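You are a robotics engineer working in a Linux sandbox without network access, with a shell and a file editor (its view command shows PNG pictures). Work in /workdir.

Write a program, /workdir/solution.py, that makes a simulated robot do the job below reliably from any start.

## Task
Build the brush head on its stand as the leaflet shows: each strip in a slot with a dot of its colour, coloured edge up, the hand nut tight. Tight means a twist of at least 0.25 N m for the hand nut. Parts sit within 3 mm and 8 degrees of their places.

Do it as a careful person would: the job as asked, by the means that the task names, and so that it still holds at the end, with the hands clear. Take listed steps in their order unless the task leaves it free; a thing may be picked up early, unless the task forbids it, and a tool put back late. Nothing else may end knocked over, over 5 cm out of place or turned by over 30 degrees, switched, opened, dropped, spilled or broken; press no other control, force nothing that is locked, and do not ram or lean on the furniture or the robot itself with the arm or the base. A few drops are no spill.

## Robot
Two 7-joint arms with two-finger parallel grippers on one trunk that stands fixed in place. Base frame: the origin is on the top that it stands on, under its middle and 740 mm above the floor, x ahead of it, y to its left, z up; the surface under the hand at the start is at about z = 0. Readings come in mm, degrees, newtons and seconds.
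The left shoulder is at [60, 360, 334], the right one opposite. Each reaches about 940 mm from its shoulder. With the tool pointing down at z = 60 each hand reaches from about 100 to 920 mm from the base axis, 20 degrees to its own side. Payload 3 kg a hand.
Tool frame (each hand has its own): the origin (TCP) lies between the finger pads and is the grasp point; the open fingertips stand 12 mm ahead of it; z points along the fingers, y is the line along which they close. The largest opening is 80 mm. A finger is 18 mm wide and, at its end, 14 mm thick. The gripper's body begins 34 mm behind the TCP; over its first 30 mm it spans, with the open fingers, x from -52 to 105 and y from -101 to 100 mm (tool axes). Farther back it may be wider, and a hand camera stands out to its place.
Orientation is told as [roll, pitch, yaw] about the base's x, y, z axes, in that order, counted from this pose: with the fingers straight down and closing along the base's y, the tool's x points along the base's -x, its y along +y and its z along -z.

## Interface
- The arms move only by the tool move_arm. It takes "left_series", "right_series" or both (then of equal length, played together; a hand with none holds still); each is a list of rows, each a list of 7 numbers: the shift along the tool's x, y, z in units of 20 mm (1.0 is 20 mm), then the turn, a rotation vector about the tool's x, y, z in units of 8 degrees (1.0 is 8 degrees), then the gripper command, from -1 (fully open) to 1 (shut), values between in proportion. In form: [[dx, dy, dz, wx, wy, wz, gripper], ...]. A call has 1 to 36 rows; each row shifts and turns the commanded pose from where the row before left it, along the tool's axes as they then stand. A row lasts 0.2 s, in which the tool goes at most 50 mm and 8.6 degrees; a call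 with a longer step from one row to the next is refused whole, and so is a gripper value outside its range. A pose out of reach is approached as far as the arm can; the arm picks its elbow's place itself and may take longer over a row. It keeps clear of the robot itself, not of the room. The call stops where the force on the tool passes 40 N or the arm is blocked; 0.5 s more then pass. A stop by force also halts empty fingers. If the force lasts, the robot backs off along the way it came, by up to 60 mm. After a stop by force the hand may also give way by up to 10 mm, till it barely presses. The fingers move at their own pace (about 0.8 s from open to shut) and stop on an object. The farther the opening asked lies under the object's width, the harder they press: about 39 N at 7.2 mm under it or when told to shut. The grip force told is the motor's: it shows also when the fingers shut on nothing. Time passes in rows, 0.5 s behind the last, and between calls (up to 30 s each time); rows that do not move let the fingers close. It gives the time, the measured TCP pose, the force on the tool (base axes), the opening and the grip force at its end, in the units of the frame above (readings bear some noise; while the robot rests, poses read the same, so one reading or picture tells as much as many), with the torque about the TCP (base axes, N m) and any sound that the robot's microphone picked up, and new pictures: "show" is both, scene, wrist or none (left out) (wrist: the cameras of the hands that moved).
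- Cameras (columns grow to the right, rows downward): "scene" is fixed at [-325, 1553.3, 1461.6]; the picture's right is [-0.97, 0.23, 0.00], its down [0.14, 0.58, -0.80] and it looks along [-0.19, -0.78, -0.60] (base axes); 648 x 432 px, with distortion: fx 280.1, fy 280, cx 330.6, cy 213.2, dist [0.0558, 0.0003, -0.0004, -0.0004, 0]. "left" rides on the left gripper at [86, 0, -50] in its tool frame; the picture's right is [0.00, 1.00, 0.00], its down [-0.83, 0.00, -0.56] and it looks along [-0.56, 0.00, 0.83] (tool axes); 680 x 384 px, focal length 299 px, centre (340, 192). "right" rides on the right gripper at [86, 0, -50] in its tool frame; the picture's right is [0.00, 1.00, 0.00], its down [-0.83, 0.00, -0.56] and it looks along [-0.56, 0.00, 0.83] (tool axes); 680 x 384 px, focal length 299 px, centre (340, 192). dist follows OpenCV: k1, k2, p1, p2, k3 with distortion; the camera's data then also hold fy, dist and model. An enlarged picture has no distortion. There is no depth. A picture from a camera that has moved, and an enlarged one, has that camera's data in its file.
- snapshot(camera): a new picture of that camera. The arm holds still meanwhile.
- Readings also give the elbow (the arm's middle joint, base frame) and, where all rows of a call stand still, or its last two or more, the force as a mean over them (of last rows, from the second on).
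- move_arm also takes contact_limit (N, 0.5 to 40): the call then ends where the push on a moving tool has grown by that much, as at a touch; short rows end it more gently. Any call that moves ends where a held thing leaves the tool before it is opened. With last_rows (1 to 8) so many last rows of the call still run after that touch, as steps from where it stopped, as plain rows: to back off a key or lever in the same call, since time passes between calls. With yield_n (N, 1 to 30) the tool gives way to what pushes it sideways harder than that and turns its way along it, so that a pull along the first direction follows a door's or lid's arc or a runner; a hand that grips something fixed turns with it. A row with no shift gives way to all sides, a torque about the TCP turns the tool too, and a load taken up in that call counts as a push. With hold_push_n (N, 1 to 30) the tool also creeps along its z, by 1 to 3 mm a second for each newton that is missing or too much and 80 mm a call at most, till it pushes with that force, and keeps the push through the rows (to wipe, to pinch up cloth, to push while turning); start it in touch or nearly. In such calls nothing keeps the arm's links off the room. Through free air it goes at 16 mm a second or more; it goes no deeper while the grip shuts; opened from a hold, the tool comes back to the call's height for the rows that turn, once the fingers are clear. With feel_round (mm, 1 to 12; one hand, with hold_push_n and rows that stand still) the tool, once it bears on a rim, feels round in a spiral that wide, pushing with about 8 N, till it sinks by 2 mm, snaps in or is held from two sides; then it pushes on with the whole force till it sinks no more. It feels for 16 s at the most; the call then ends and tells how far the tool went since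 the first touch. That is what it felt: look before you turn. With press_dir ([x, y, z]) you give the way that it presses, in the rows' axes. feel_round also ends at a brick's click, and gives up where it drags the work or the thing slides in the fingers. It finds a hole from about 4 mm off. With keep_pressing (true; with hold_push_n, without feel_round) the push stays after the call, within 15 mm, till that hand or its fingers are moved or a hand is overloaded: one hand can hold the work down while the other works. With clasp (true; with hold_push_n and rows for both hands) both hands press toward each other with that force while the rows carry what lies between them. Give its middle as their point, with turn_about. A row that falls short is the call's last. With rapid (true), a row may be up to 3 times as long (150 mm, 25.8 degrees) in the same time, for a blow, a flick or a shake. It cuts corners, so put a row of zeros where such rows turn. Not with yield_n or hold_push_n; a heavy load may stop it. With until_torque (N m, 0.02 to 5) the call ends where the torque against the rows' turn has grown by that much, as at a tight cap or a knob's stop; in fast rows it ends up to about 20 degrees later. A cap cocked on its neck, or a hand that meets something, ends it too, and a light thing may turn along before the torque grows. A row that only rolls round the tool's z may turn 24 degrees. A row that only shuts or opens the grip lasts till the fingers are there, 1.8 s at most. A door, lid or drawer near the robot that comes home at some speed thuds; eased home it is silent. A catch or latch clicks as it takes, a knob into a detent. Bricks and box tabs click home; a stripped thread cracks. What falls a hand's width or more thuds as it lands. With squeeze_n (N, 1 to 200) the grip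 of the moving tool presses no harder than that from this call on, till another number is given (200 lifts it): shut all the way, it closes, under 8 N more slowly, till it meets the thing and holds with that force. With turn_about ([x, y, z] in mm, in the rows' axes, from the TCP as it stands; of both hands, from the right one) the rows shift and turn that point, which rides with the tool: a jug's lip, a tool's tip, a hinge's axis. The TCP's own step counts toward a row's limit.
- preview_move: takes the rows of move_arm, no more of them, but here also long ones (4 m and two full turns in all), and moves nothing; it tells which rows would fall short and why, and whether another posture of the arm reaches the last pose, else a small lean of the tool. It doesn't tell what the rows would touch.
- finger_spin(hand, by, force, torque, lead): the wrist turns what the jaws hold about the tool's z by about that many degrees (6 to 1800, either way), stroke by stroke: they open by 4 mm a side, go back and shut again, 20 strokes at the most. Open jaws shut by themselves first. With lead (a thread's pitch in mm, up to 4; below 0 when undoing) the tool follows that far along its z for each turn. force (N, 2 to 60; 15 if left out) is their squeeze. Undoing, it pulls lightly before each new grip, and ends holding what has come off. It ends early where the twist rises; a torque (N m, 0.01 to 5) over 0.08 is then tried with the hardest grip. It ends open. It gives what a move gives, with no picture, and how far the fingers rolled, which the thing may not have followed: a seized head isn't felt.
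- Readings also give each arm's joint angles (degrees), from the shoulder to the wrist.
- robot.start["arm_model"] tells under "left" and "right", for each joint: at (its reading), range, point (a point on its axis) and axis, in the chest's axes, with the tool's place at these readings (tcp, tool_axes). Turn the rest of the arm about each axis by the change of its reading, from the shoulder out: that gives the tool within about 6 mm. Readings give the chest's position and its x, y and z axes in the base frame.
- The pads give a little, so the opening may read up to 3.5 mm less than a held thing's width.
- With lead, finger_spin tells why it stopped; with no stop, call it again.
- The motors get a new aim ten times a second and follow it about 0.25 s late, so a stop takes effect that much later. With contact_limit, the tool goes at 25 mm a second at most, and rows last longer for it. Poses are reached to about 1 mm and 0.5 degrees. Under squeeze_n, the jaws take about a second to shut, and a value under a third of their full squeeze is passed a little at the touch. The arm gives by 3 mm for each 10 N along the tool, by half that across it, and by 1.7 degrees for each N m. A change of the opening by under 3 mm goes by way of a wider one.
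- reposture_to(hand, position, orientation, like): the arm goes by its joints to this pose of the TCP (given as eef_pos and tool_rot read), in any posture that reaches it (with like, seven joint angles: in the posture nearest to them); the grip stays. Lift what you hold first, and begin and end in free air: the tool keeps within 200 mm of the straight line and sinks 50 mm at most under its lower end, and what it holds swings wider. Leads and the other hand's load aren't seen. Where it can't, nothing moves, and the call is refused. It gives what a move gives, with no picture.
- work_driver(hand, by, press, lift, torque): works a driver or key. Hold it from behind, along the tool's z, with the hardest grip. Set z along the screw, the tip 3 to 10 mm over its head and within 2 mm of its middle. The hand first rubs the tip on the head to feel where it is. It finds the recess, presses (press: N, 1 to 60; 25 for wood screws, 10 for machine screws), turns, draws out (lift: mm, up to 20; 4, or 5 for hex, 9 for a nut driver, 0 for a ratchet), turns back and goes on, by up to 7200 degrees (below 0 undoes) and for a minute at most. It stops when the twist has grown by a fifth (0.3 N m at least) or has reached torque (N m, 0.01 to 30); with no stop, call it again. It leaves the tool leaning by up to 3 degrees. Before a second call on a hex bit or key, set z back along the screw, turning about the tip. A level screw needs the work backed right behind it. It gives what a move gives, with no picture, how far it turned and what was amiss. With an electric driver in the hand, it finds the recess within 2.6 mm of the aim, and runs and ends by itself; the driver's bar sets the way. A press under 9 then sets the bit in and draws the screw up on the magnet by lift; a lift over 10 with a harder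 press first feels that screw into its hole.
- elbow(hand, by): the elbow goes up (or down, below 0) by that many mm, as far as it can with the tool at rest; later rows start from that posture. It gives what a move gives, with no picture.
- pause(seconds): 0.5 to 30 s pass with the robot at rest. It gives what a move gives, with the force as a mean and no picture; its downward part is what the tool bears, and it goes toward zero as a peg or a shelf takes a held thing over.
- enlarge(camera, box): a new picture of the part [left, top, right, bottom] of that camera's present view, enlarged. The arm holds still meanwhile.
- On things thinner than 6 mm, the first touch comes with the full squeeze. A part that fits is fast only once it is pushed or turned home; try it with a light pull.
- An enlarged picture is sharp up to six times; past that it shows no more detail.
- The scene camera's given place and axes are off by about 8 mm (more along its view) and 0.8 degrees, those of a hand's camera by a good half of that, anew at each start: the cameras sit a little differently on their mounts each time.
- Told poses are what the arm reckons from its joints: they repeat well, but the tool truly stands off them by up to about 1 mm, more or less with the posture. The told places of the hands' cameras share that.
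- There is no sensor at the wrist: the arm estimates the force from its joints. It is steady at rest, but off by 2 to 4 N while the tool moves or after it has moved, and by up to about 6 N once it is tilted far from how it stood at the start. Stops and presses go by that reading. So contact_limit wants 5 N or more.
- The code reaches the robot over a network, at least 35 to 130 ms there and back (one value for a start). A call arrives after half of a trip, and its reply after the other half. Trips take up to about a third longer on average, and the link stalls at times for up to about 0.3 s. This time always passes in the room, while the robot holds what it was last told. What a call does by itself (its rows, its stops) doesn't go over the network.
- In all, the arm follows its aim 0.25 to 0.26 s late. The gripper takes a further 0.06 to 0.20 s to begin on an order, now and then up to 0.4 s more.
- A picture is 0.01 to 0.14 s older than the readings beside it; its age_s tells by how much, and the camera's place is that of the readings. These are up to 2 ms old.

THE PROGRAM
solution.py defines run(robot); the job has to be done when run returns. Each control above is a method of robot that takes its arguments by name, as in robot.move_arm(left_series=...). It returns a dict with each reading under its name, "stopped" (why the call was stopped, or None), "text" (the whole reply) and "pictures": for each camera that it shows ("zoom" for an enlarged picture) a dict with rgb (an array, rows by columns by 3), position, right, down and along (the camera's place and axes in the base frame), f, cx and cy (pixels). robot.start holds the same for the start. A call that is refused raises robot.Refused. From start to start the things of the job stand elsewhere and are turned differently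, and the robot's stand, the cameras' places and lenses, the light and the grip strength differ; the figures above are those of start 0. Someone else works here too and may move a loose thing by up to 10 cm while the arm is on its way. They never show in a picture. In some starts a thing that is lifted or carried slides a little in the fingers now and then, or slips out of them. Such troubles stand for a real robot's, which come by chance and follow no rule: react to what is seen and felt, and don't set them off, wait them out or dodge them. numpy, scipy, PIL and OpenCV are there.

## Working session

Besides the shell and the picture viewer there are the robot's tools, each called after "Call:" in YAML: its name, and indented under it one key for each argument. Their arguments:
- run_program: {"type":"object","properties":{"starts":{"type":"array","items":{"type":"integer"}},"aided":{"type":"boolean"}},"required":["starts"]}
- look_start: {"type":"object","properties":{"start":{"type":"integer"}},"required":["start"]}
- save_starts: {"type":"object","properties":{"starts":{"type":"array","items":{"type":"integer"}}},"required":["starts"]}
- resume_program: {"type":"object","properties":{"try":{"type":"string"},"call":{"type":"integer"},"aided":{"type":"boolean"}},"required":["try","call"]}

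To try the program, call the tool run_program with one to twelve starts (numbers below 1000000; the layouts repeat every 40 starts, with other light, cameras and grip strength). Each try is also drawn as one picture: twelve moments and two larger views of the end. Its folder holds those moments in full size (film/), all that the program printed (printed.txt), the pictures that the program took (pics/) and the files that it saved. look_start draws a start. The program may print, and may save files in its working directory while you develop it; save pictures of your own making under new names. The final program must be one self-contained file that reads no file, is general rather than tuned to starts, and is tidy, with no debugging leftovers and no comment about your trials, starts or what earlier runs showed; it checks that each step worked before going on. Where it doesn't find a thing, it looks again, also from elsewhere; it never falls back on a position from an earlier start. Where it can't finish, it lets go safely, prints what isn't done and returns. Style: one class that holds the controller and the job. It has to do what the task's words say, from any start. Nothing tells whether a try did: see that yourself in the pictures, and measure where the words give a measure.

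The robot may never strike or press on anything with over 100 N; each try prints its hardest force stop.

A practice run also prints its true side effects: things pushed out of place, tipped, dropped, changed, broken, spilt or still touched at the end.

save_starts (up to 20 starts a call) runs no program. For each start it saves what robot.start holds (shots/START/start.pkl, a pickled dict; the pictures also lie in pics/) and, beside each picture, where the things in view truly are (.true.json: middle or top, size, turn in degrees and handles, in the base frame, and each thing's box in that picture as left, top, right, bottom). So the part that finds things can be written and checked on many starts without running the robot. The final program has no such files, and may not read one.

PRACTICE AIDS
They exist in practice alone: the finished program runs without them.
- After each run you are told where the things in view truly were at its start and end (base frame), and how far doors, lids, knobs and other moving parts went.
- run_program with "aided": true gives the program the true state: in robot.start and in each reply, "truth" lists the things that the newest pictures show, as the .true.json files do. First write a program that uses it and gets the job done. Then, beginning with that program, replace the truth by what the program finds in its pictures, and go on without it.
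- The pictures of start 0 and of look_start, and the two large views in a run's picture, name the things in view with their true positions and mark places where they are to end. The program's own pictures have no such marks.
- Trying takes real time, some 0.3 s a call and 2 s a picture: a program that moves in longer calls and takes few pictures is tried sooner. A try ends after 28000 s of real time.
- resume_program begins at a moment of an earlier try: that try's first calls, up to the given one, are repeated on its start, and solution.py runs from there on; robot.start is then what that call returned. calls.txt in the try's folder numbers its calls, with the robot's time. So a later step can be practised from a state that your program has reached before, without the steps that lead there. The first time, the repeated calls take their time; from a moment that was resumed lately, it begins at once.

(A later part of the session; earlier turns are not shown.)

```bash
cd /workdir; cat src/20_motion.py
```

```text
    # ------------------------------------------------------------------ kinematics

    def read_arm_model(self, hand):
        model, chest = self.now["arm_model"][hand], np.array(self.now["chest position"])
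        axes = unit(np.array(model["axis"]))
        tool = shift(*(np.array(model["tcp"]) + chest))
        tool[:3, :3] = Rotation.from_matrix(np.array(model["tool_axes"]).T).as_matrix()
        low, high = np.array(model["range"]).T
        points = np.array(model["point"]) + chest
        return Record(at=np.array(model["at"]), low=low, high=high, points=points, shoulder=points[0], axes=axes,
                      cross=np.array([np.cross(np.eye(3), axis) for axis in axes]), tool=tool)

    def forward(self, hand, joints):
        """Tool poses, and a point and the direction of each joint's axis, for rows of joint angles."""
        arm = self.arm[hand]
        angles = np.radians(joints - arm.at)[..., None, None]
        turns = np.eye(3) + np.sin(angles) * arm.cross + (1 - np.cos(angles)) * (arm.cross @ arm.cross)
        link = np.tile(np.eye(4), (len(joints), 1, 1))
        points, axes = [], []
        for i in range(7):
            points.append(link[:, :3, :3] @ arm.points[i] + link[:, :3, 3])
            axes.append(link[:, :3, :3] @ arm.axes[i])
            link[:, :3, :3] = link[:, :3, :3] @ turns[:, i]
            link[:, :3, 3] = points[-1] - link[:, :3, :3] @ arm.points[i]
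        return link @ arm.tool, np.stack(points, 1), np.stack(axes, 1)

    def inverse(self, hand, poses, joints, rounds=16):
        """Damped least squares from the given postures; gives the postures and which of them reach their pose."""
        low, high = self.arm[hand].low + 2.5, self.arm[hand].high - [2.5, 2.5, 2.5, 0.8, 2.5, 2.5, 2.5]
        for _ in range(rounds):
            tool, points, axes = self.forward(hand, joints)
            twist = Rotation.from_matrix(poses[:, :3, :3] @ tool[:, :3, :3].transpose(0, 2, 1)).as_rotvec()
            error = np.hstack([(poses[:, :3, 3] - tool[:, :3, 3]) / 300, twist])
            reached = np.linalg.norm(error, axis=1) < 0.002
            if reached.all():
                break
            jacobian = np.concatenate([np.cross(axes, tool[:, None, :3, 3] - points) / 300, axes], 2)
            weighted = jacobian * np.clip(np.minimum(joints - low, high - joints) / 4, 0.03, 1)[..., None]
            gain = np.linalg.solve(jacobian.transpose(0, 2, 1) @ weighted + 1e-4 * np.eye(6), error[..., None])
            step = np.degrees((weighted @ gain)[..., 0])
            joints = np.clip(joints + step * np.minimum(1, 25 / (np.abs(step).max(1, keepdims=True) + 1e-9)), low, high)
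        return joints, reached

    def first_postures(self, hand, poses, swivel):
        """Guesses with the arm pointing at each pose, the elbow swung aside by swivel and the wrist rolled to fit."""
        arm = self.arm[hand]
        wrist = poses[:, :3, 3] - 200 * poses[:, :3, 2] - arm.shoulder
        bearing = np.degrees(np.arctan2(wrist[:, 1], wrist[:, 0])) * np.sign(arm.axes[0, 2])
        far = np.clip((np.hypot(wrist[:, 0], wrist[:, 1]) - 300) / 450, 0, 1)
        joints = np.outer(1 - far, [0, -20, 0, 160, 0, 45, 0]) + np.outer(far, [0, 45, 0, 70, 0, 65, 0])
        joints[:, 0] = bearing + swivel * np.where(joints[:, 1] > 0, 0.7, 0.9)
        joints[:, 2] = -swivel
        tool, _, axes = self.forward(hand, joints)
        across = np.cross(tool[:, :3, 1], poses[:, :3, 1])
        roll = np.degrees(np.arctan2((across * axes[:, 6]).sum(1), (tool[:, :3, 1] * poses[:, :3, 1]).sum(1)))
        middle = (arm.low[6] + arm.high[6]) / 2
        joints[:, 6] = middle + wrap(roll - middle)
        return np.clip(joints, arm.low + 5, arm.high - 5)

    # ------------------------------------------------------------------ solids and clearance

    @staticmethod
    def solid(pose, half_x, half_y, half_z, radius=0.0):
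        """A box about the pose whose upright edges are rounded outward by radius: a cylinder if it has no width."""
        return Record(pose=pose, back=inv(pose), half=np.array([half_x, half_y, half_z]), radius=radius)

    @staticmethod
    def gap(points, solids):
        """Signed distance from each point to the nearest solid."""
        nearest = np.full(points.shape[:-1], 1e3, np.float32)
        for solid in solids:
            local = points @ solid.back[:3, :3].T.astype(np.float32) + solid.back[:3, 3].astype(np.float32)
            x, y, z = np.moveaxis(np.abs(local) - solid.half.astype(np.float32), -1, 0)
            side = np.hypot(np.maximum(x, 0), np.maximum(y, 0)) + np.minimum(np.maximum(x, y), 0) - solid.radius
            nearest = np.minimum(nearest, np.hypot(np.maximum(side, 0), np.maximum(z, 0))
                                 + np.minimum(np.maximum(side, z), 0))
        return nearest

    def part_solids(self, kind, pose):
        if kind in COLOURS:
            return [self.solid(pose, *STRIP / 2)]
        if kind == "stand":
            return [self.solid(pose @ shift(z=COLLAR / 2), 0, 0, COLLAR / 2, 22),
                    self.solid(pose @ shift(z=SHOULDER / 2), 6, 6, SHOULDER / 2),
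                    self.solid(pose @ shift(z=TIP / 2), 0, 0, TIP / 2, 5)]
        return [self.solid(pose, 0, 0, ROUND[kind][1] / 2, ROUND[kind][0])]

    def rack_pose(self, colour, index):
        """Where a strip stands in its rack on the kit board."""
        return self.board @ shift(44 * index - 22, 160 if colour == "red" else -160, BOARD_TOP + STRIP[2] / 2) @ turn(Z, -90)

    def ground(self):
        """The bench, the kit board and the stand's plate."""
        bench = self.solid(shift(300, 0, -50), 1000, 2000, 50)
        return [bench] if self.board is None else [bench, self.solid(self.board, 130, 290, BOARD_TOP), self.plate()]

    def on_bench(self, point):
        """Whether a place lies safely on this job's part of the bench."""
        ahead, aside, _ = (inv(self.board) @ shift(*point))[:3, 3]
        return point[0] > 60 and ahead < 250 and abs(aside) < 295

    def plate(self):
        return self.solid(self.stand.pose @ shift(z=PLATE / 2), 65, 65, PLATE / 2)

    def racks(self):
        return [self.solid(self.rack_pose(colour, i) @ shift(z=-STRIP[2] / 2), 32, 11.3, 12) for colour in COLOURS for i in range(4)]

    def post(self):
        return self.solid(self.board @ shift(-90, 45), 0, 0, POST_TOP, 9)

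    def leaflet_solid(self):
        """The leaning leaflet; as long as it isn't found, a wall where it could stand."""
        if self.leaflet is None:
            return self.solid(self.board @ shift(155) @ turn(Y, 27) @ shift(150, 0, 148), 150, 300, 152)
        return self.solid(self.leaflet @ turn(Y, 27) @ shift(150, 0, 148), 150, 222, 152)

    def fixtures(self):
        """The racks, the washer's post, the leaflet, the wall and the things of the neighbouring job."""
        if self.board is None:
            return [self.solid(shift(700), 250, 2000, 270), self.solid(shift(300), 200, 2000, 160),
                    self.solid(shift(1185), 500, 2000, 2000)]
        return self.racks() + [
            self.solid(self.board @ shift(895), 500, 2000, 2000),
            self.leaflet_solid(), self.solid(self.board @ shift(-90, 45, BOARD_TOP), 20, 20, 2), self.post(),
            self.solid(self.board @ shift(-25, -620), 102, 297, 19),
            self.solid(self.board @ shift(130, -615), 16, 302, 63),
            self.solid(self.board @ shift(300, -900), 150, 300, 280)]

    def things(self, without=()):
        """The solids of the spindle and of all known parts."""
        parts = [part for part in [self.stand] + self.loose + self.built
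                 if part is not None and part is not self.held and not any(part is other for other in without)]
        return [solid for part in parts for solid in self.part_solids(part.kind, part.pose)]

    def column(self, hand):
        """The room that has to be left round the foot and the column of an arm."""
        foot = shift(*self.arm[hand].shoulder[:2])
        return [self.solid(foot @ shift(-25), 25, 0, 104, 101.5), self.solid(foot @ shift(-25), 25, 0, 152, 95),
                self.solid(foot, 0, 0, 400, 66)]

    def trunk(self):
        return [self.solid(shift(-60), 0, 0, 1100, 64), self.solid(shift(-60), 0, 0, 40, 85)]

    def body(self):
        """The robot's fixed parts."""
        return self.trunk() + self.column("left") + self.column("right")

    @staticmethod
    def box_points(low, high, spacing):
        """Points on the faces of a box."""
        axes = [np.linspace(a, b, int(np.ceil((b - a) / spacing)) + 1) for a, b in zip(low, high)]
        grid = np.stack(np.meshgrid(*axes), -1).reshape(-1, 3)
        return grid[(np.isclose(grid, low) | np.isclose(grid, high)).any(1)]

    def finger_points(self, opening):
        finger = np.vstack([self.box_points((-9, 0, -6), (9, 14, 12), 5),
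                            self.box_points((-10, 9, -16), (10, 20, -14), 7),
                            self.box_points((-11, 14, -34), (11, 26, -22), 8)]) + Y * opening / 2
        return np.vstack([finger, finger * [1, -1, 1]])

    def palm_points(self):
        return np.vstack([self.box_points((-21, -100, -34), (21, 100, -34), 9),
                          self.box_points((-28, -103, -100), (28, 103, -48), 20),
                          self.box_points((-54, -18, -86), (-31, 18, -48), 10),
                          self.box_points((68, -16, -86), (107, 16, -49), 12),
                          self.box_points((30, -6, -100), (68, 6, -72), 14)])

    def surface_points(self, solid, margin=0.0):
        """Points on the surface of a box or a cylinder, or so far outside it."""
        half = solid.half + [solid.radius, solid.radius, 0] + margin
        points = self.box_points(-half, half, 8)
        if solid.radius:
            points[:, :2] /= np.maximum(1, np.hypot(points[:, 0], points[:, 1]) / half[0])[:, None]
        return apply(solid.pose, points)

    def part_points(self, kind, pose):
        return self.surface_points(self.part_solids(kind, pose)[0])

    def link_gap(self, hand, joints):
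        """How far the links of the arm stay from the room, the trunk, its own column and the other arm."""
        tool, points, _ = self.forward(hand, joints)
        elbow, wrist = points[:, 3:4], points[:, 4:5]
        housing = apply(tool, np.outer([-150, -225], Z))
        links = np.hstack([elbow + (wrist - elbow) * np.linspace(0, 1, 7)[:, None], housing, (wrist + housing[:, 1:]) / 2])
        others = self.fixtures() + self.things() + self.trunk() + self.column(self.other(hand))
        shoulder = self.arm[self.other(hand)].shoulder
        palm = np.abs(apply(tool, np.outer(np.linspace(-70, 70, 5), Y) - 70 * Z) - shoulder)
        return np.min([self.gap(links, others).min(1) - 58,
                       self.gap(links[:, 2:], self.column(hand)).min(1) - 52,
                       np.linalg.norm(np.hstack([links[:, :7], points[:, 6:]]) - shoulder, axis=2).min(1) - 198,
                       np.linalg.norm(np.maximum(palm - 62 * Y, 0), axis=2).min(1) - 130], 0)

    def hand_cost(self, poses, opening, target=None, leeway=0.0):
        """The cost of tool poses by how close the hand comes to things; infinite where it could touch."""
        shape = poses.shape[:-2]
        poses = poses.reshape(-1, 4, 4).astype(np.float32)
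        fingers = apply(poses, self.finger_points(opening).astype(np.float32))
        palm = apply(poses, self.palm_points().astype(np.float32))
        centres = poses[:, :3, 3]

        def least(points, solids, reach):
            return self.gap(points, [s for s in solids if self.gap(centres, [s]).min() < reach]).min(1)

        margins = [(least(fingers, self.ground(), 80), 1.2, 1.5),
                   (least(fingers, self.fixtures() + self.things([target]), 90) + leeway, 1.5, 6.0),
                   (least(palm, self.fixtures() + self.things() + self.ground(), 170) + leeway, 2.0, 8.0),
                   (least(np.hstack([palm, fingers[:, ::3]]), self.body(), 170) + leeway, 0.0, 15.0)]
        cost = sum(np.where(gap < need, np.inf, 12 * np.clip((wish - gap) / wish, 0, 1) ** 2) for gap, need, wish in margins)
        return cost.reshape(shape)

    def setback_cost(self, hand, paths):
        """The cost of paths that pass near poses where this hand has failed; infinite where it has failed twice."""
        around, near, same = np.zeros((3, len(paths)))
        for pose in (pose for who, pose in self.setbacks if who == hand):
            offsets = inv(pose) @ paths
            apart, likeness = np.linalg.norm(offsets[..., :3, 3], axis=-1), np.trace(offsets, axis1=-2, axis2=-1)
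            around += apart[:, 0] < 60
            near += ((apart < 20) & (likeness > 3.88)).any(1)
            same += ((apart < 5) & (likeness > 3.98)).any(1)
        return np.where(same < 2, 8 * around + 20 * near, np.inf)

    def arm_cost(self, hand, paths):
        """The cost of the best posture that follows each path, and that posture at the path's first pose."""
        arm = self.arm[hand]
        best, first = np.full(len(paths), np.inf), np.zeros((len(paths), 7))
        for swivel in (0, 30, -30, 60, -60):
            rows = np.flatnonzero(best > 8 + 0.3 * max(abs(swivel) - 30, 0))
            if not len(rows):
                break
            joints = self.first_postures(hand, paths[rows, -1], swivel)
            cost = np.zeros(len(rows))
            for k in reversed(range(paths.shape[1])):
                joints, reached = self.inverse(hand, paths[rows, k], joints)
                slack = np.minimum(joints - arm.low, arm.high - joints)
                slack[:, 3] = np.minimum(slack[:, 3], joints[:, 3] - 32)
                room = self.link_gap(hand, joints)
                here = (12 * (np.clip(1 - slack / 16, 0, None) ** 2).sum(1) + 10 * np.clip(1 - room / 25, 0, 1)
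                        + 0.05 * np.abs(joints[:, 4]))
                cost = np.maximum(cost, np.where(reached & (room > 0), here, np.inf))
            cost += 0.1 * abs(swivel)
            better = cost < best[rows]
            best[rows[better]], first[rows[better]] = cost[better], joints[better]
        return best + self.setback_cost(hand, paths), first

    def plan(self, hand, paths, costs, opening, target=None, enough=4):
        """The cheapest ways to follow one of the paths (rows of tool poses), best first."""
        paths, costs, ways = np.asarray(paths), np.asarray(costs, float), []
        order = np.argsort(costs, kind="stable")
        for begin in range(0, len(order), 150):
            rows = order[begin:begin + 150]
            if len(ways) >= enough and ways[enough // 2].cost <= costs[rows[0]] + 2:
                break
            near = self.hand_cost(paths[rows, -1], opening, target)
            rows, near = rows[np.isfinite(near)], near[np.isfinite(near)]
            if len(rows):
                arm, joints = self.arm_cost(hand, paths[rows])
                ways += [Record(hand=hand, index=row, path=paths[row], joints=joints[i], cost=costs[row] + near[i] + arm[i],
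                                checked=False) for i, row in enumerate(rows) if np.isfinite(arm[i])]
            ways.sort(key=lambda way: way.cost)
            ways = self.with_free_course(ways, opening, target, enough)
        return ways[:enough]

    def with_free_course(self, ways, opening, target, enough):
        """Drops the leading ways on which the hand would touch something before their last pose."""
        kept = []
        for i, way in enumerate(ways):
            if len(kept) == enough:
                return kept + ways[i:]
            if not way.checked:
                course = [pose for a, b in zip(way.path, way.path[1:]) for pose in self.between(a, b, 14)[:-1]]
                way.checked = not course or np.isfinite(self.hand_cost(np.array(course), opening, target)).all()
            if way.checked:
                kept.append(way)
        return kept

    @staticmethod
    def between(start, end, step):
        """Poses along the straight way from start to end, without the start."""
        twist = Rotation.from_matrix(start[:3, :3].T @ end[:3, :3]).as_rotvec(degrees=True)
        move = end[:3, 3] - start[:3, 3]
        count = int(np.ceil(max(np.linalg.norm(move) / step, np.linalg.norm(twist) / 8, 0.5)))
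        return [shift(*move * k / count) @ start @ turn(twist, k / count) for k in range(1, count + 1)]

    # ------------------------------------------------------------------ motion

    @staticmethod
    def other(hand):
        return HANDS[1 - HANDS.index(hand)]

    def tcp(self, hand):
        pose = shift(*self.now[hand + "_eef_pos"])
        pose[:3, :3] = Rotation.from_euler("xyz", self.now[hand + "_tool_rot"], degrees=True).as_matrix()
        return pose @ DOWN

    def joints(self, hand):
        return np.array(self.now[hand + "_joint angles"], float)

    def rows(self, hand, poses):
        """The rows of move_arm that lead from the commanded pose through the poses."""
        rows, last = [], self.aim[hand]
        for pose in poses:
            step = inv(last) @ pose
            twist = Rotation.from_matrix(step[:3, :3]).as_rotvec(degrees=True)
            rows.append([float(value) for value in (*step[:3, 3] / 20, *twist / 8, 1 - self.jaw[hand] / 40)])
            last = pose
        return rows

    def move(self, hand, target, step=35.0, **options):
        """Moves the tool straight to the target; tells whether it got there without a stop."""
        self.parked.discard(hand)
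        poses = self.between(self.aim[hand], target, step)
        for begin in range(0, len(poses), 36):
            batch, start = poses[begin:begin + 36], self.aim[hand]
            self.now = self.robot.move_arm(**{hand + "_series": self.rows(hand, batch)}, **options)
            here, stop = self.tcp(hand), self.now["stopped"]
            if stop and "on the row's line" in stop:
                way = batch[-1][:3, 3] - start[:3, 3]
                share = np.clip((here[:3, 3] - start[:3, 3]) @ way / max(way @ way, 1e-9), 0, 1)
                self.aim[hand] = shift(*start[:3, 3] + share * way - batch[-1][:3, 3]) @ batch[int(share * (len(batch) - 1))]
                self.aim[hand][:3, 3] = start[:3, 3] + share * way
                return False
            if stop or np.linalg.norm(here[:3, 3] - batch[-1][:3, 3]) > 6:
                self.aim[hand] = here
                return False
            self.aim[hand] = batch[-1]
        return True

    def home_in(self, hand, target, step, **options):
        """Like move, but makes up for how far the tool stands off its commanded place."""
        self.aim[hand] = shift(*self.tcp(hand)[:3, 3] - self.aim[hand][:3, 3]) @ self.aim[hand]
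        return self.move(hand, target, step, **options)

    def set_jaws(self, hand, opening):
        self.jaw[hand] = float(np.clip(opening, 0, 80))
        self.now = self.robot.move_arm(**{hand + "_series": self.rows(hand, [self.aim[hand]])})

    def spin(self, hand, sense, torque):
        """Spins the nut down (1) or up (-1) its thread till something stops it; gives the twist that it reached."""
        for _ in range(6):
            self.now = self.robot.finger_spin(hand=hand, by=1200 * sense, force=15, torque=torque, lead=THREAD_PITCH * sense)
            self.aim[hand], self.jaw[hand] = self.tcp(hand), self.now[hand + "_opening"]
            if self.now["stopped"]:
                break
        reason = self.now["stopped"] or ""
        told = re.search(r"at about (\d+\.\d+) N m", reason)
        return torque if "rose to the torque" in reason else float(told[1]) if told else 0.0

    def in_reach(self, hand, poses):
        """Asks the robot whether the arm can follow the poses from where it stands."""
        return "fall short" not in self.robot.preview_move(**{hand + "_series": self.rows(hand, poses)})["text"]

    def reposture(self, hand, joints, pose=None):
        pose = self.forward(hand, joints[None])[0][0] if pose is None else pose
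        angles = Rotation.from_matrix((pose @ DOWN)[:3, :3]).as_euler("xyz", degrees=True)
        try:
            self.now = self.robot.reposture_to(hand=hand, position=pose[:3, 3].tolist(), orientation=angles.tolist(),
                                               like=joints.tolist())
        except self.robot.Refused:
            return False
        self.parked.discard(hand)
        arrived = not self.now["stopped"] and np.linalg.norm(self.tcp(hand)[:3, 3] - pose[:3, 3]) < 4
        self.aim[hand] = self.berth[hand] = pose if arrived else self.tcp(hand)
        return arrived

    def sweep_is_free(self, hand, *stations):
        """Whether the arm and its load stay clear of the room while the joints go evenly from one posture to the next."""
        postures = np.vstack([np.linspace(start, end, 20) for start, end in zip(stations, stations[1:])])
        poses, links = self.forward(hand, postures)[0], self.link_gap(hand, postures)
        points = [self.finger_points(self.jaw[hand])[::4], self.palm_points()[::2]]
        if self.held is not None and self.held.hand == hand:
            points.append(self.part_points(self.held.kind, self.held.in_hand))
        gaps = self.gap(apply(poses, np.vstack(points)), self.ground() + self.fixtures() + self.things()).min(1)
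        return gaps.min() > min(20.0, gaps[0] - 3, gaps[-1] - 3) and links.min() > min(0.0, links[0], links[-1]) - 3

    def sweep(self, hand, joints, pose):
        """Goes by the joints to a posture, over a raised posture if the direct way is barred."""
        if self.sweep_is_free(hand, self.joints(hand), joints) and self.reposture(hand, joints, pose):
            return True
        start = self.joints(hand)
        for back, share in product((0, 15, 30), (0.25, 0.5, 0.8)):
            over = (start + joints) / 2
            over[1:6] += share * (PARKED - over)[1:6]
            over[1] -= back
            if self.sweep_is_free(hand, start, over, joints):
                return self.reposture(hand, over) and self.reposture(hand, joints, pose)
        return False

    def swing(self, hand, joints, pose=None):
        """Sweeps to a posture.

        An arm that cannot leave its place first goes back to where it came in, up and off the wall, or to its last posture.
        """
        start, berth = self.joints(hand), self.berth[hand]
        if self.sweep(hand, joints, pose):
            return True
        if np.abs(self.joints(hand) - start).max() > 1 or hand in self.parked:
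            return False
        for refuge in (berth, self.drawn_back(berth, berth[2, 3] + 70)):
            course = np.array(self.between(self.aim[hand], refuge, 20)[1:])
            if (len(course) and np.isfinite(self.hand_cost(course, 80)).all() and self.in_reach(hand, [refuge])
                    and self.move(hand, refuge) and self.sweep(hand, joints, pose)):
                return True
        return (self.held is None and bool(self.trail[hand]) and self.sweep(hand, self.trail[hand].pop(), None)
                and self.sweep(hand, joints, pose))

    @staticmethod
    def drawn_back(pose, height):
        """The pose moved well off the wall, and up to the height."""
        return shift(min(470 - pose[0, 3], 0), 0, max(height - pose[2, 3], 0)) @ pose

    def rise(self, hand, height=CARRY_HEIGHT):
        """Lifts the tool to the height, backing out along its fingers if it cannot go straight up."""
        here = self.aim[hand]
        lift = height - here[2, 3]
        if lift < 3:
            return
        ways = [shift(z=lift) @ here, here @ shift(z=lift / min(here[2, 2], -0.5))]
        self.move(hand, next((way for way in ways if self.in_reach(hand, [way])), ways[0]))

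    def park(self, hand):
        if hand not in self.parked:
            self.rise(hand)
            if not any(self.swing(hand, PARKED) for _ in range(5)):
                raise RuntimeError(f"the {hand} arm cannot get out of the way")
            self.parked.add(hand)
            self.trail[hand] = []

    def enter(self, way):
        """Brings the arm to the first pose of a planned way; tells whether it can follow the rest."""
        self.park(self.other(way.hand))
        self.rise(way.hand, min(CARRY_HEIGHT, way.path[0][2, 3]))
        before = self.joints(way.hand)
        if not self.swing(way.hand, way.joints, way.path[0]):
            if "left the tool" not in (self.now["stopped"] or ""):
                self.setbacks.append((way.hand, way.path[0]))
            return False
        self.trail[way.hand].append(before)
        if len(way.path) > 1 and not self.in_reach(way.hand, way.path[1:]):
            self.setbacks += [(way.hand, way.path[-1])] * 2
            return False
        return True
```

```bash
cd /workdir; cat src/70_job.py
```

```text
    # ------------------------------------------------------------------ the job

    def find_kit(self):
        """Finds the stand and the board roughly; gives the pictures taken."""
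        for hand in HANDS:
            self.move(hand, self.drawn_back(self.aim[hand], 350))
        shots, best = [], (0.0, None)
        for hand, x, y in (("right", 290, -30), ("left", 290, 380), ("right", 330, -400), ("left", 330, 700), ("left", 420, 150)):
            if len(shots) >= 2 and best[0] > 0.5:
                break
            for shot in self.wide_look([hand], (x, y, 0), 480):
                shots.append(shot)
                best = max(best, self.spot_kit(shot), key=lambda entry: entry[0])
        if best[0] < 0.2:
            raise RuntimeError("found no stand")
        self.stand = estimate(best[1], (20, 20, 0.2, 0.05, 0.05, 6), "stand")
        self.board = best[1] @ shift(-25, 0, -BOARD_TOP)
        self.leaflet = self.spot_leaflet(shots)
        return shots

    def calibrate(self, shots):
        """Looks at the kit from all sides, which gives its pose and how the cameras sit; tells whether all fits."""
        for hand, side in zip(HANDS, (1, -1)):
            for x, y, distance, slant, yaw in ((-70, 190, 400, 0, 0), (-20, 70, 290, 25, 0), (-20, 70, 290, 0, 75),
                                               (-20, 70, 290, 0, -75), (-20, 70, 290, 15, 170), (-90, 0, 380, 0, 0)):
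                shots += self.wide_look([hand], apply(self.stand.pose, np.array([[x, side * y, 0]]))[0], distance, slant, -side * yaw)
        for lens in self.lens.values():
            lens.pose = lens.prior
        cameras = list(self.lens.values()) + [shot.wobble for shot in shots]
        for _ in range(2):
            matches = [self.coarse_match(shot, self.stand) for shot in shots]
            for _ in range(3):
                self.adjust(matches, [self.stand] + list(self.lens.values()))
        self.fit(shots, [self.stand], (6, 4, 2), cameras)
        self.board = self.stand.pose @ shift(-25, 0, -BOARD_TOP)
        strips = [estimate(self.rack_pose(colour, i), (3, 2, 0.3, 0.7, 0.3, 1), colour) for colour in COLOURS for i in range(4)]
        self.loose = list(strips)
        self.fit(shots, [self.stand] + strips, (2, 1, 0.7), cameras)
        self.board = shift(*self.stand.pose[:2, 3]) @ turn(Z, yaw_of(self.stand.pose)) @ shift(-25)
        self.loose = [strip for strip in strips if strip.share > 0.45]
        return self.stand.share > 0.6

    def survey(self):
        """Finds the kit and all its parts."""
        shots = self.find_kit()
        if not self.calibrate(shots):
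            shots = self.find_kit()
            if not self.calibrate(shots):
                raise RuntimeError("could not measure the stand")
        self.leaflet = self.spot_leaflet(shots)
        self.builders = [hand for hand in HANDS if self.plan_mount(hand, "ring", DOWN)]
        if not self.builders:
            raise RuntimeError("no arm reaches the stand")
        self.examine("washer", self.post().pose[:3, 3] + (POST_TOP + 2) * Z)
        for kind in ("hub", "flange", "nut", "ring", "washer"):
            self.look_for(kind, shots, STEPS.count(kind), [])
        for kind in NAMES:
            if len(self.loose_parts(kind)) < STEPS.count(kind):
                self.search(kind, STEPS.count(kind), self.stand.pose[:3, 3])

    def finished_head(self):
        """The parts of the head as they will stand when it is built."""
        built, self.built = self.built, []
        for kind in STEPS:
            self.built.append(estimate(self.seats(kind)[0], np.ones(6), kind))
        built, self.built = self.built, built
        return built

    def stays_in_reach(self, part):
        """Whether the part could still be fetched with the whole head in the way."""
        built, self.built = self.built, self.finished_head()
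        ways = self.plan_fetch(part)
        self.built = built
        return bool(ways)

    def clear_the_way(self):
        """Moves the parts for the last steps that the growing head would shut in."""
        for kind in STEPS[-4:]:
            for _ in range(3):
                parts = self.loose_parts(kind)
                if len(parts) < STEPS.count(kind) or any(self.stays_in_reach(part) for part in parts):
                    break
                self.shift_part(parts[0])

    def look_at_stand(self, hand):
        """Measures the stand and the hub on it from where the hand is; looks round for it if it has moved."""
        before = self.stand.pose
        tip = before[:3, 3] + TIP * Z
        shots = [self.close_shot(hand, tip - 95 * Z, 75), self.close_shot(hand, tip - 18 * Z, 26)]
        self.stand.prior = self.stand.pose = shift(*before[:2, 3], BOARD_TOP) @ turn(Z, yaw_of(before))
        self.stand.sigma = np.array([3, 3, 0.6, 0.1, 0.1, 3])
        self.fit(shots, [self.stand], (4, 3, 2, 1.2, 0.8, 0.5))
        if self.stand.share < 0.45:
            shot = self.wide_shot(hand)
            poses = [before @ turn(Z, yaw) for yaw in range(-42, 43, 4)]
            self.stand.prior = self.stand.pose = self.rank_poses(shot, "stand", poses, 110)[0][1]
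            self.stand.prior[:3, 3] = self.cast(shot, self.project(shot, self.stand.pose[:3, 3]), before[2, 3])[0]
            self.stand.sigma[:2] = 10
            self.fit([shot], [self.stand], (10, 6, 3, 1.5))
            if self.stand.share < 0.45:
                self.stand.pose = before
                return False
        for part in self.built:
            part.pose = self.stand.pose @ inv(before) @ part.pose
        return np.linalg.norm(self.stand.pose[:3, 3] - before[:3, 3]) < 8

    def look_at_hub(self, hand):
        """Measures the hub, which has some play on the spindle; tells whether it is where it was."""
        hub = next(part for part in self.built if part.kind == "hub")
        fresh = estimate(hub.pose, (2, 2, 0.3, 0.3, 0.3, 4), "hub")
        fresh.prior = shift(*hub.pose[:2, 3], self.stand.pose[2, 3] + HUB_MIDDLE) @ turn(Z, yaw_of(hub.pose))
        shot = self.close_shot(hand, hub.pose[:3, 3] + ROUND["hub"][1] / 2 * Z, 36)
        self.built = [fresh if part is hub else part for part in self.built]
        self.fit([shot], [fresh], (2, 1.2, 0.7, 0.4))
        if fresh.share > 0.65:
            return True
        fresh.pose = hub.pose
        return False

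    def lower_onto(self, seat):
        """Lowers the held part toward its seat by feel; tells whether it went on far enough to be let go."""
        part, hand = self.held, self.held.hand
        kind, base, half = part.kind, self.stand.pose[2, 3], self.drop_of(part.kind, seat)
        _, over, last = self.mount_path(kind, seat, part.in_hand)
        bottom = (last @ part.in_hand)[2, 3] - half

        def with_bottom_at(height):
            return shift(z=max(height - bottom, 0)) @ last

        if kind in COLOURS:
            entry = seat[2, 3] + half + 1
            inside, enough = entry - 9, entry - 25
        else:
            entry, inside = base + TIP, base + SHOULDER - 6
            enough = {"nut": entry - 3.5, "washer": entry - 8}.get(kind, max(base + SHOULDER - 10, bottom + 3))
        if (self.move(hand, over, 25) and self.move(hand, with_bottom_at(entry + 12), 14)
                and self.home_in(hand, with_bottom_at(entry + 6), 3) and self.home_in(hand, with_bottom_at(entry + 3), 3)
                and self.home_in(hand, with_bottom_at(inside), 1.8, contact_limit=7) and inside > bottom):
            self.move(hand, last, 3.5, contact_limit=12)
        if not self.holds() or (self.tcp(hand) @ part.in_hand)[2, 3] - half < enough:
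            return True
        self.move(hand, over, 12)
        return False

    def find_on_stand(self, hand, kind, seat):
        """The part on its seat or stuck somewhere over it, or None if the picture shows neither."""
        shot = self.close_shot(hand, seat[:3, 3] + self.drop_of(kind, seat) * Z, 55)
        spins = {"nut": range(0, 45, 5), "hub": (-4, 0, 4)}.get(kind, [0])
        pose = self.rank_poses(shot, kind, [seat @ turn(Z, spin) for spin in spins], 0)[0][1]
        part = estimate(pose, (1, 1, 0.5, 1.2, 1.2, 4), kind)
        self.fit([shot], [part], (2, 1.2, 0.7))
        if part.share < 0.8:
            reach = 50 if kind in COLOURS else self.stand.pose[2, 3] + TIP + self.drop_of(kind, seat) - seat[2, 3]
            spins = {"nut": spins, "hub": range(-40, 41, 8)}.get(kind, [0])
            poses = [seat @ shift(z=lift) @ turn(Z, spin) for lift in np.arange(3, reach, 2.0) for spin in spins]
            raised = estimate(self.rank_poses(shot, kind, poses, 1)[0][1], (1, 1, 2, 5, 5, 4), kind)
            self.fit([shot], [raised], (2, 1.2, 0.7))
            part = raised if raised.share > part.share + 0.08 else part
        return part if part.share > 0.55 and part.seen >= 20 else None

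    def check_seat(self, hand, kind, seat, fast):
        """Looks whether a part has come down to its seat, and notes it as built or, if not or not fast, as loose."""
        part = self.find_on_stand(hand, kind, seat)
        for yaw in (60, -60):
            if part is None or part.pose[2, 3] > seat[2, 3] + 2:
                viewer = self.go_look([hand], seat[:3, 3], 230, 15, yaw)
                part = self.find_on_stand(viewer, kind, seat) if viewer else part
        if part is None:
            return False
        if part.pose[2, 3] > seat[2, 3] + 2 or not fast:
            self.loose.append(part)
            return False
        part.pose = part.pose if kind == "hub" else seat
        if kind == "hub":
            part.pose[2, 3] = seat[2, 3]
        self.built.append(part)
        return True

    def go_to_stand(self):
        """Carries the held part to a view of the stand; gives the way on from there, or None."""
        part = self.held
        for _ in range(4):
            ways = self.plan_mount(part.hand, part.kind, part.in_hand) if self.holds() and self.look_in_hand() else []
            if not ways:
                return None
            if self.enter(ways[0]):
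                return ways[0]
        return None

    def mount_held(self, kind):
        """Puts the part in the hand on the stand, if it is of this kind; tells whether it sits there."""
        part, hand = self.held, self.held.hand
        way = None
        for nudge in NUDGES:
            way = way or self.go_to_stand()
            if way is None or part.kind != kind:
                break
            self.move(hand, way.path[0], 25)
            self.settle(hand)
            planned = part.in_hand
            if not (self.holds() and ((kind in COLOURS and self.look_at_hub(hand)) or self.look_at_stand(hand))
                    and self.look_in_hand() and part.kind == kind and part.in_hand[:3, 2] @ planned[:3, 2] > 0.995):
                way = None
                continue
            seat = self.seats(kind)[way.index]
            if self.lower_onto(seat @ shift(*nudge) @ shift(LEAD_IN * (kind in COLOURS))):
                return self.leave_on_stand(part, way, seat)
        if self.holds():
            self.set_down()
        return False

    def leave_on_stand(self, part, way, seat):
        """Lets go of a part that is on its way down, a nut after tightening it, and checks that it is seated."""
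        hand = part.hand
        fast = part.kind != "nut" or (self.held is not None and self.spin(hand, 1, FIRM) > TIGHT)
        if self.held is not None:
            self.let_go()
        self.move(hand, shift(z=way.path[1][2, 3] - self.aim[hand][2, 3]) @ self.aim[hand], 15)
        self.move(hand, way.path[0], 25)
        self.settle(hand)
        return self.check_seat(hand, part.kind, seat, fast)

    def choose(self, kind):
        """The loose part of this kind to use next, with the ways to fetch it."""
        parts = self.loose_parts(kind)
        if kind in COLOURS:
            parts.sort(key=lambda part: (part.pose[2, 2] < 0.9, part.pose[0, 3]))
        elif len(parts) > 1:
            parts.sort(key=self.stays_in_reach)
        return parts[0], self.plan_fetch(parts[0])

    def do_step(self, kind):
        """Mounts one part; finds parts again that have moved or fallen."""
        self.last_seen = None
        for _ in range(36):
            needed = STEPS[len(self.built):].count(kind)
            if len(self.loose_parts(kind)) < needed and self.last_seen is not None:
                self.search(kind, needed, self.last_seen)
                self.last_seen = None
            if not self.loose_parts(kind) and not self.search(kind, 1, self.stand.pose[:3, 3]):
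                raise RuntimeError(f"found no {NAMES[kind]}")
            part, ways = self.choose(kind)
            if not ways:
                self.shift_part(part)
            elif self.pick(part, ways[0]) and self.mount_held(kind):
                return
        raise RuntimeError(f"could not mount the {NAMES[kind]}")

    def withdraw(self):
        """Puts down what is still held and takes both hands out of the way."""
        if self.holds():
            self.set_down()
        for hand in HANDS:
            self.park(hand)

    def run(self):
        try:
            self.survey()
            self.clear_the_way()
            for kind in STEPS:
                self.do_step(kind)
        except (RuntimeError, self.robot.Refused) as trouble:
            print(f"Stopped: {trouble}. Not done:", ", ".join(NAMES[kind] for kind in STEPS[len(self.built):]))
        try:
            self.withdraw()
        except (RuntimeError, self.robot.Refused) as trouble:
            print(f"The hands are not clear: {trouble}")
        if len(self.built) == len(STEPS):
            print("The brush head is built and its nut is tight.")


def run(robot):
    BrushHeadJob(robot).run()
```

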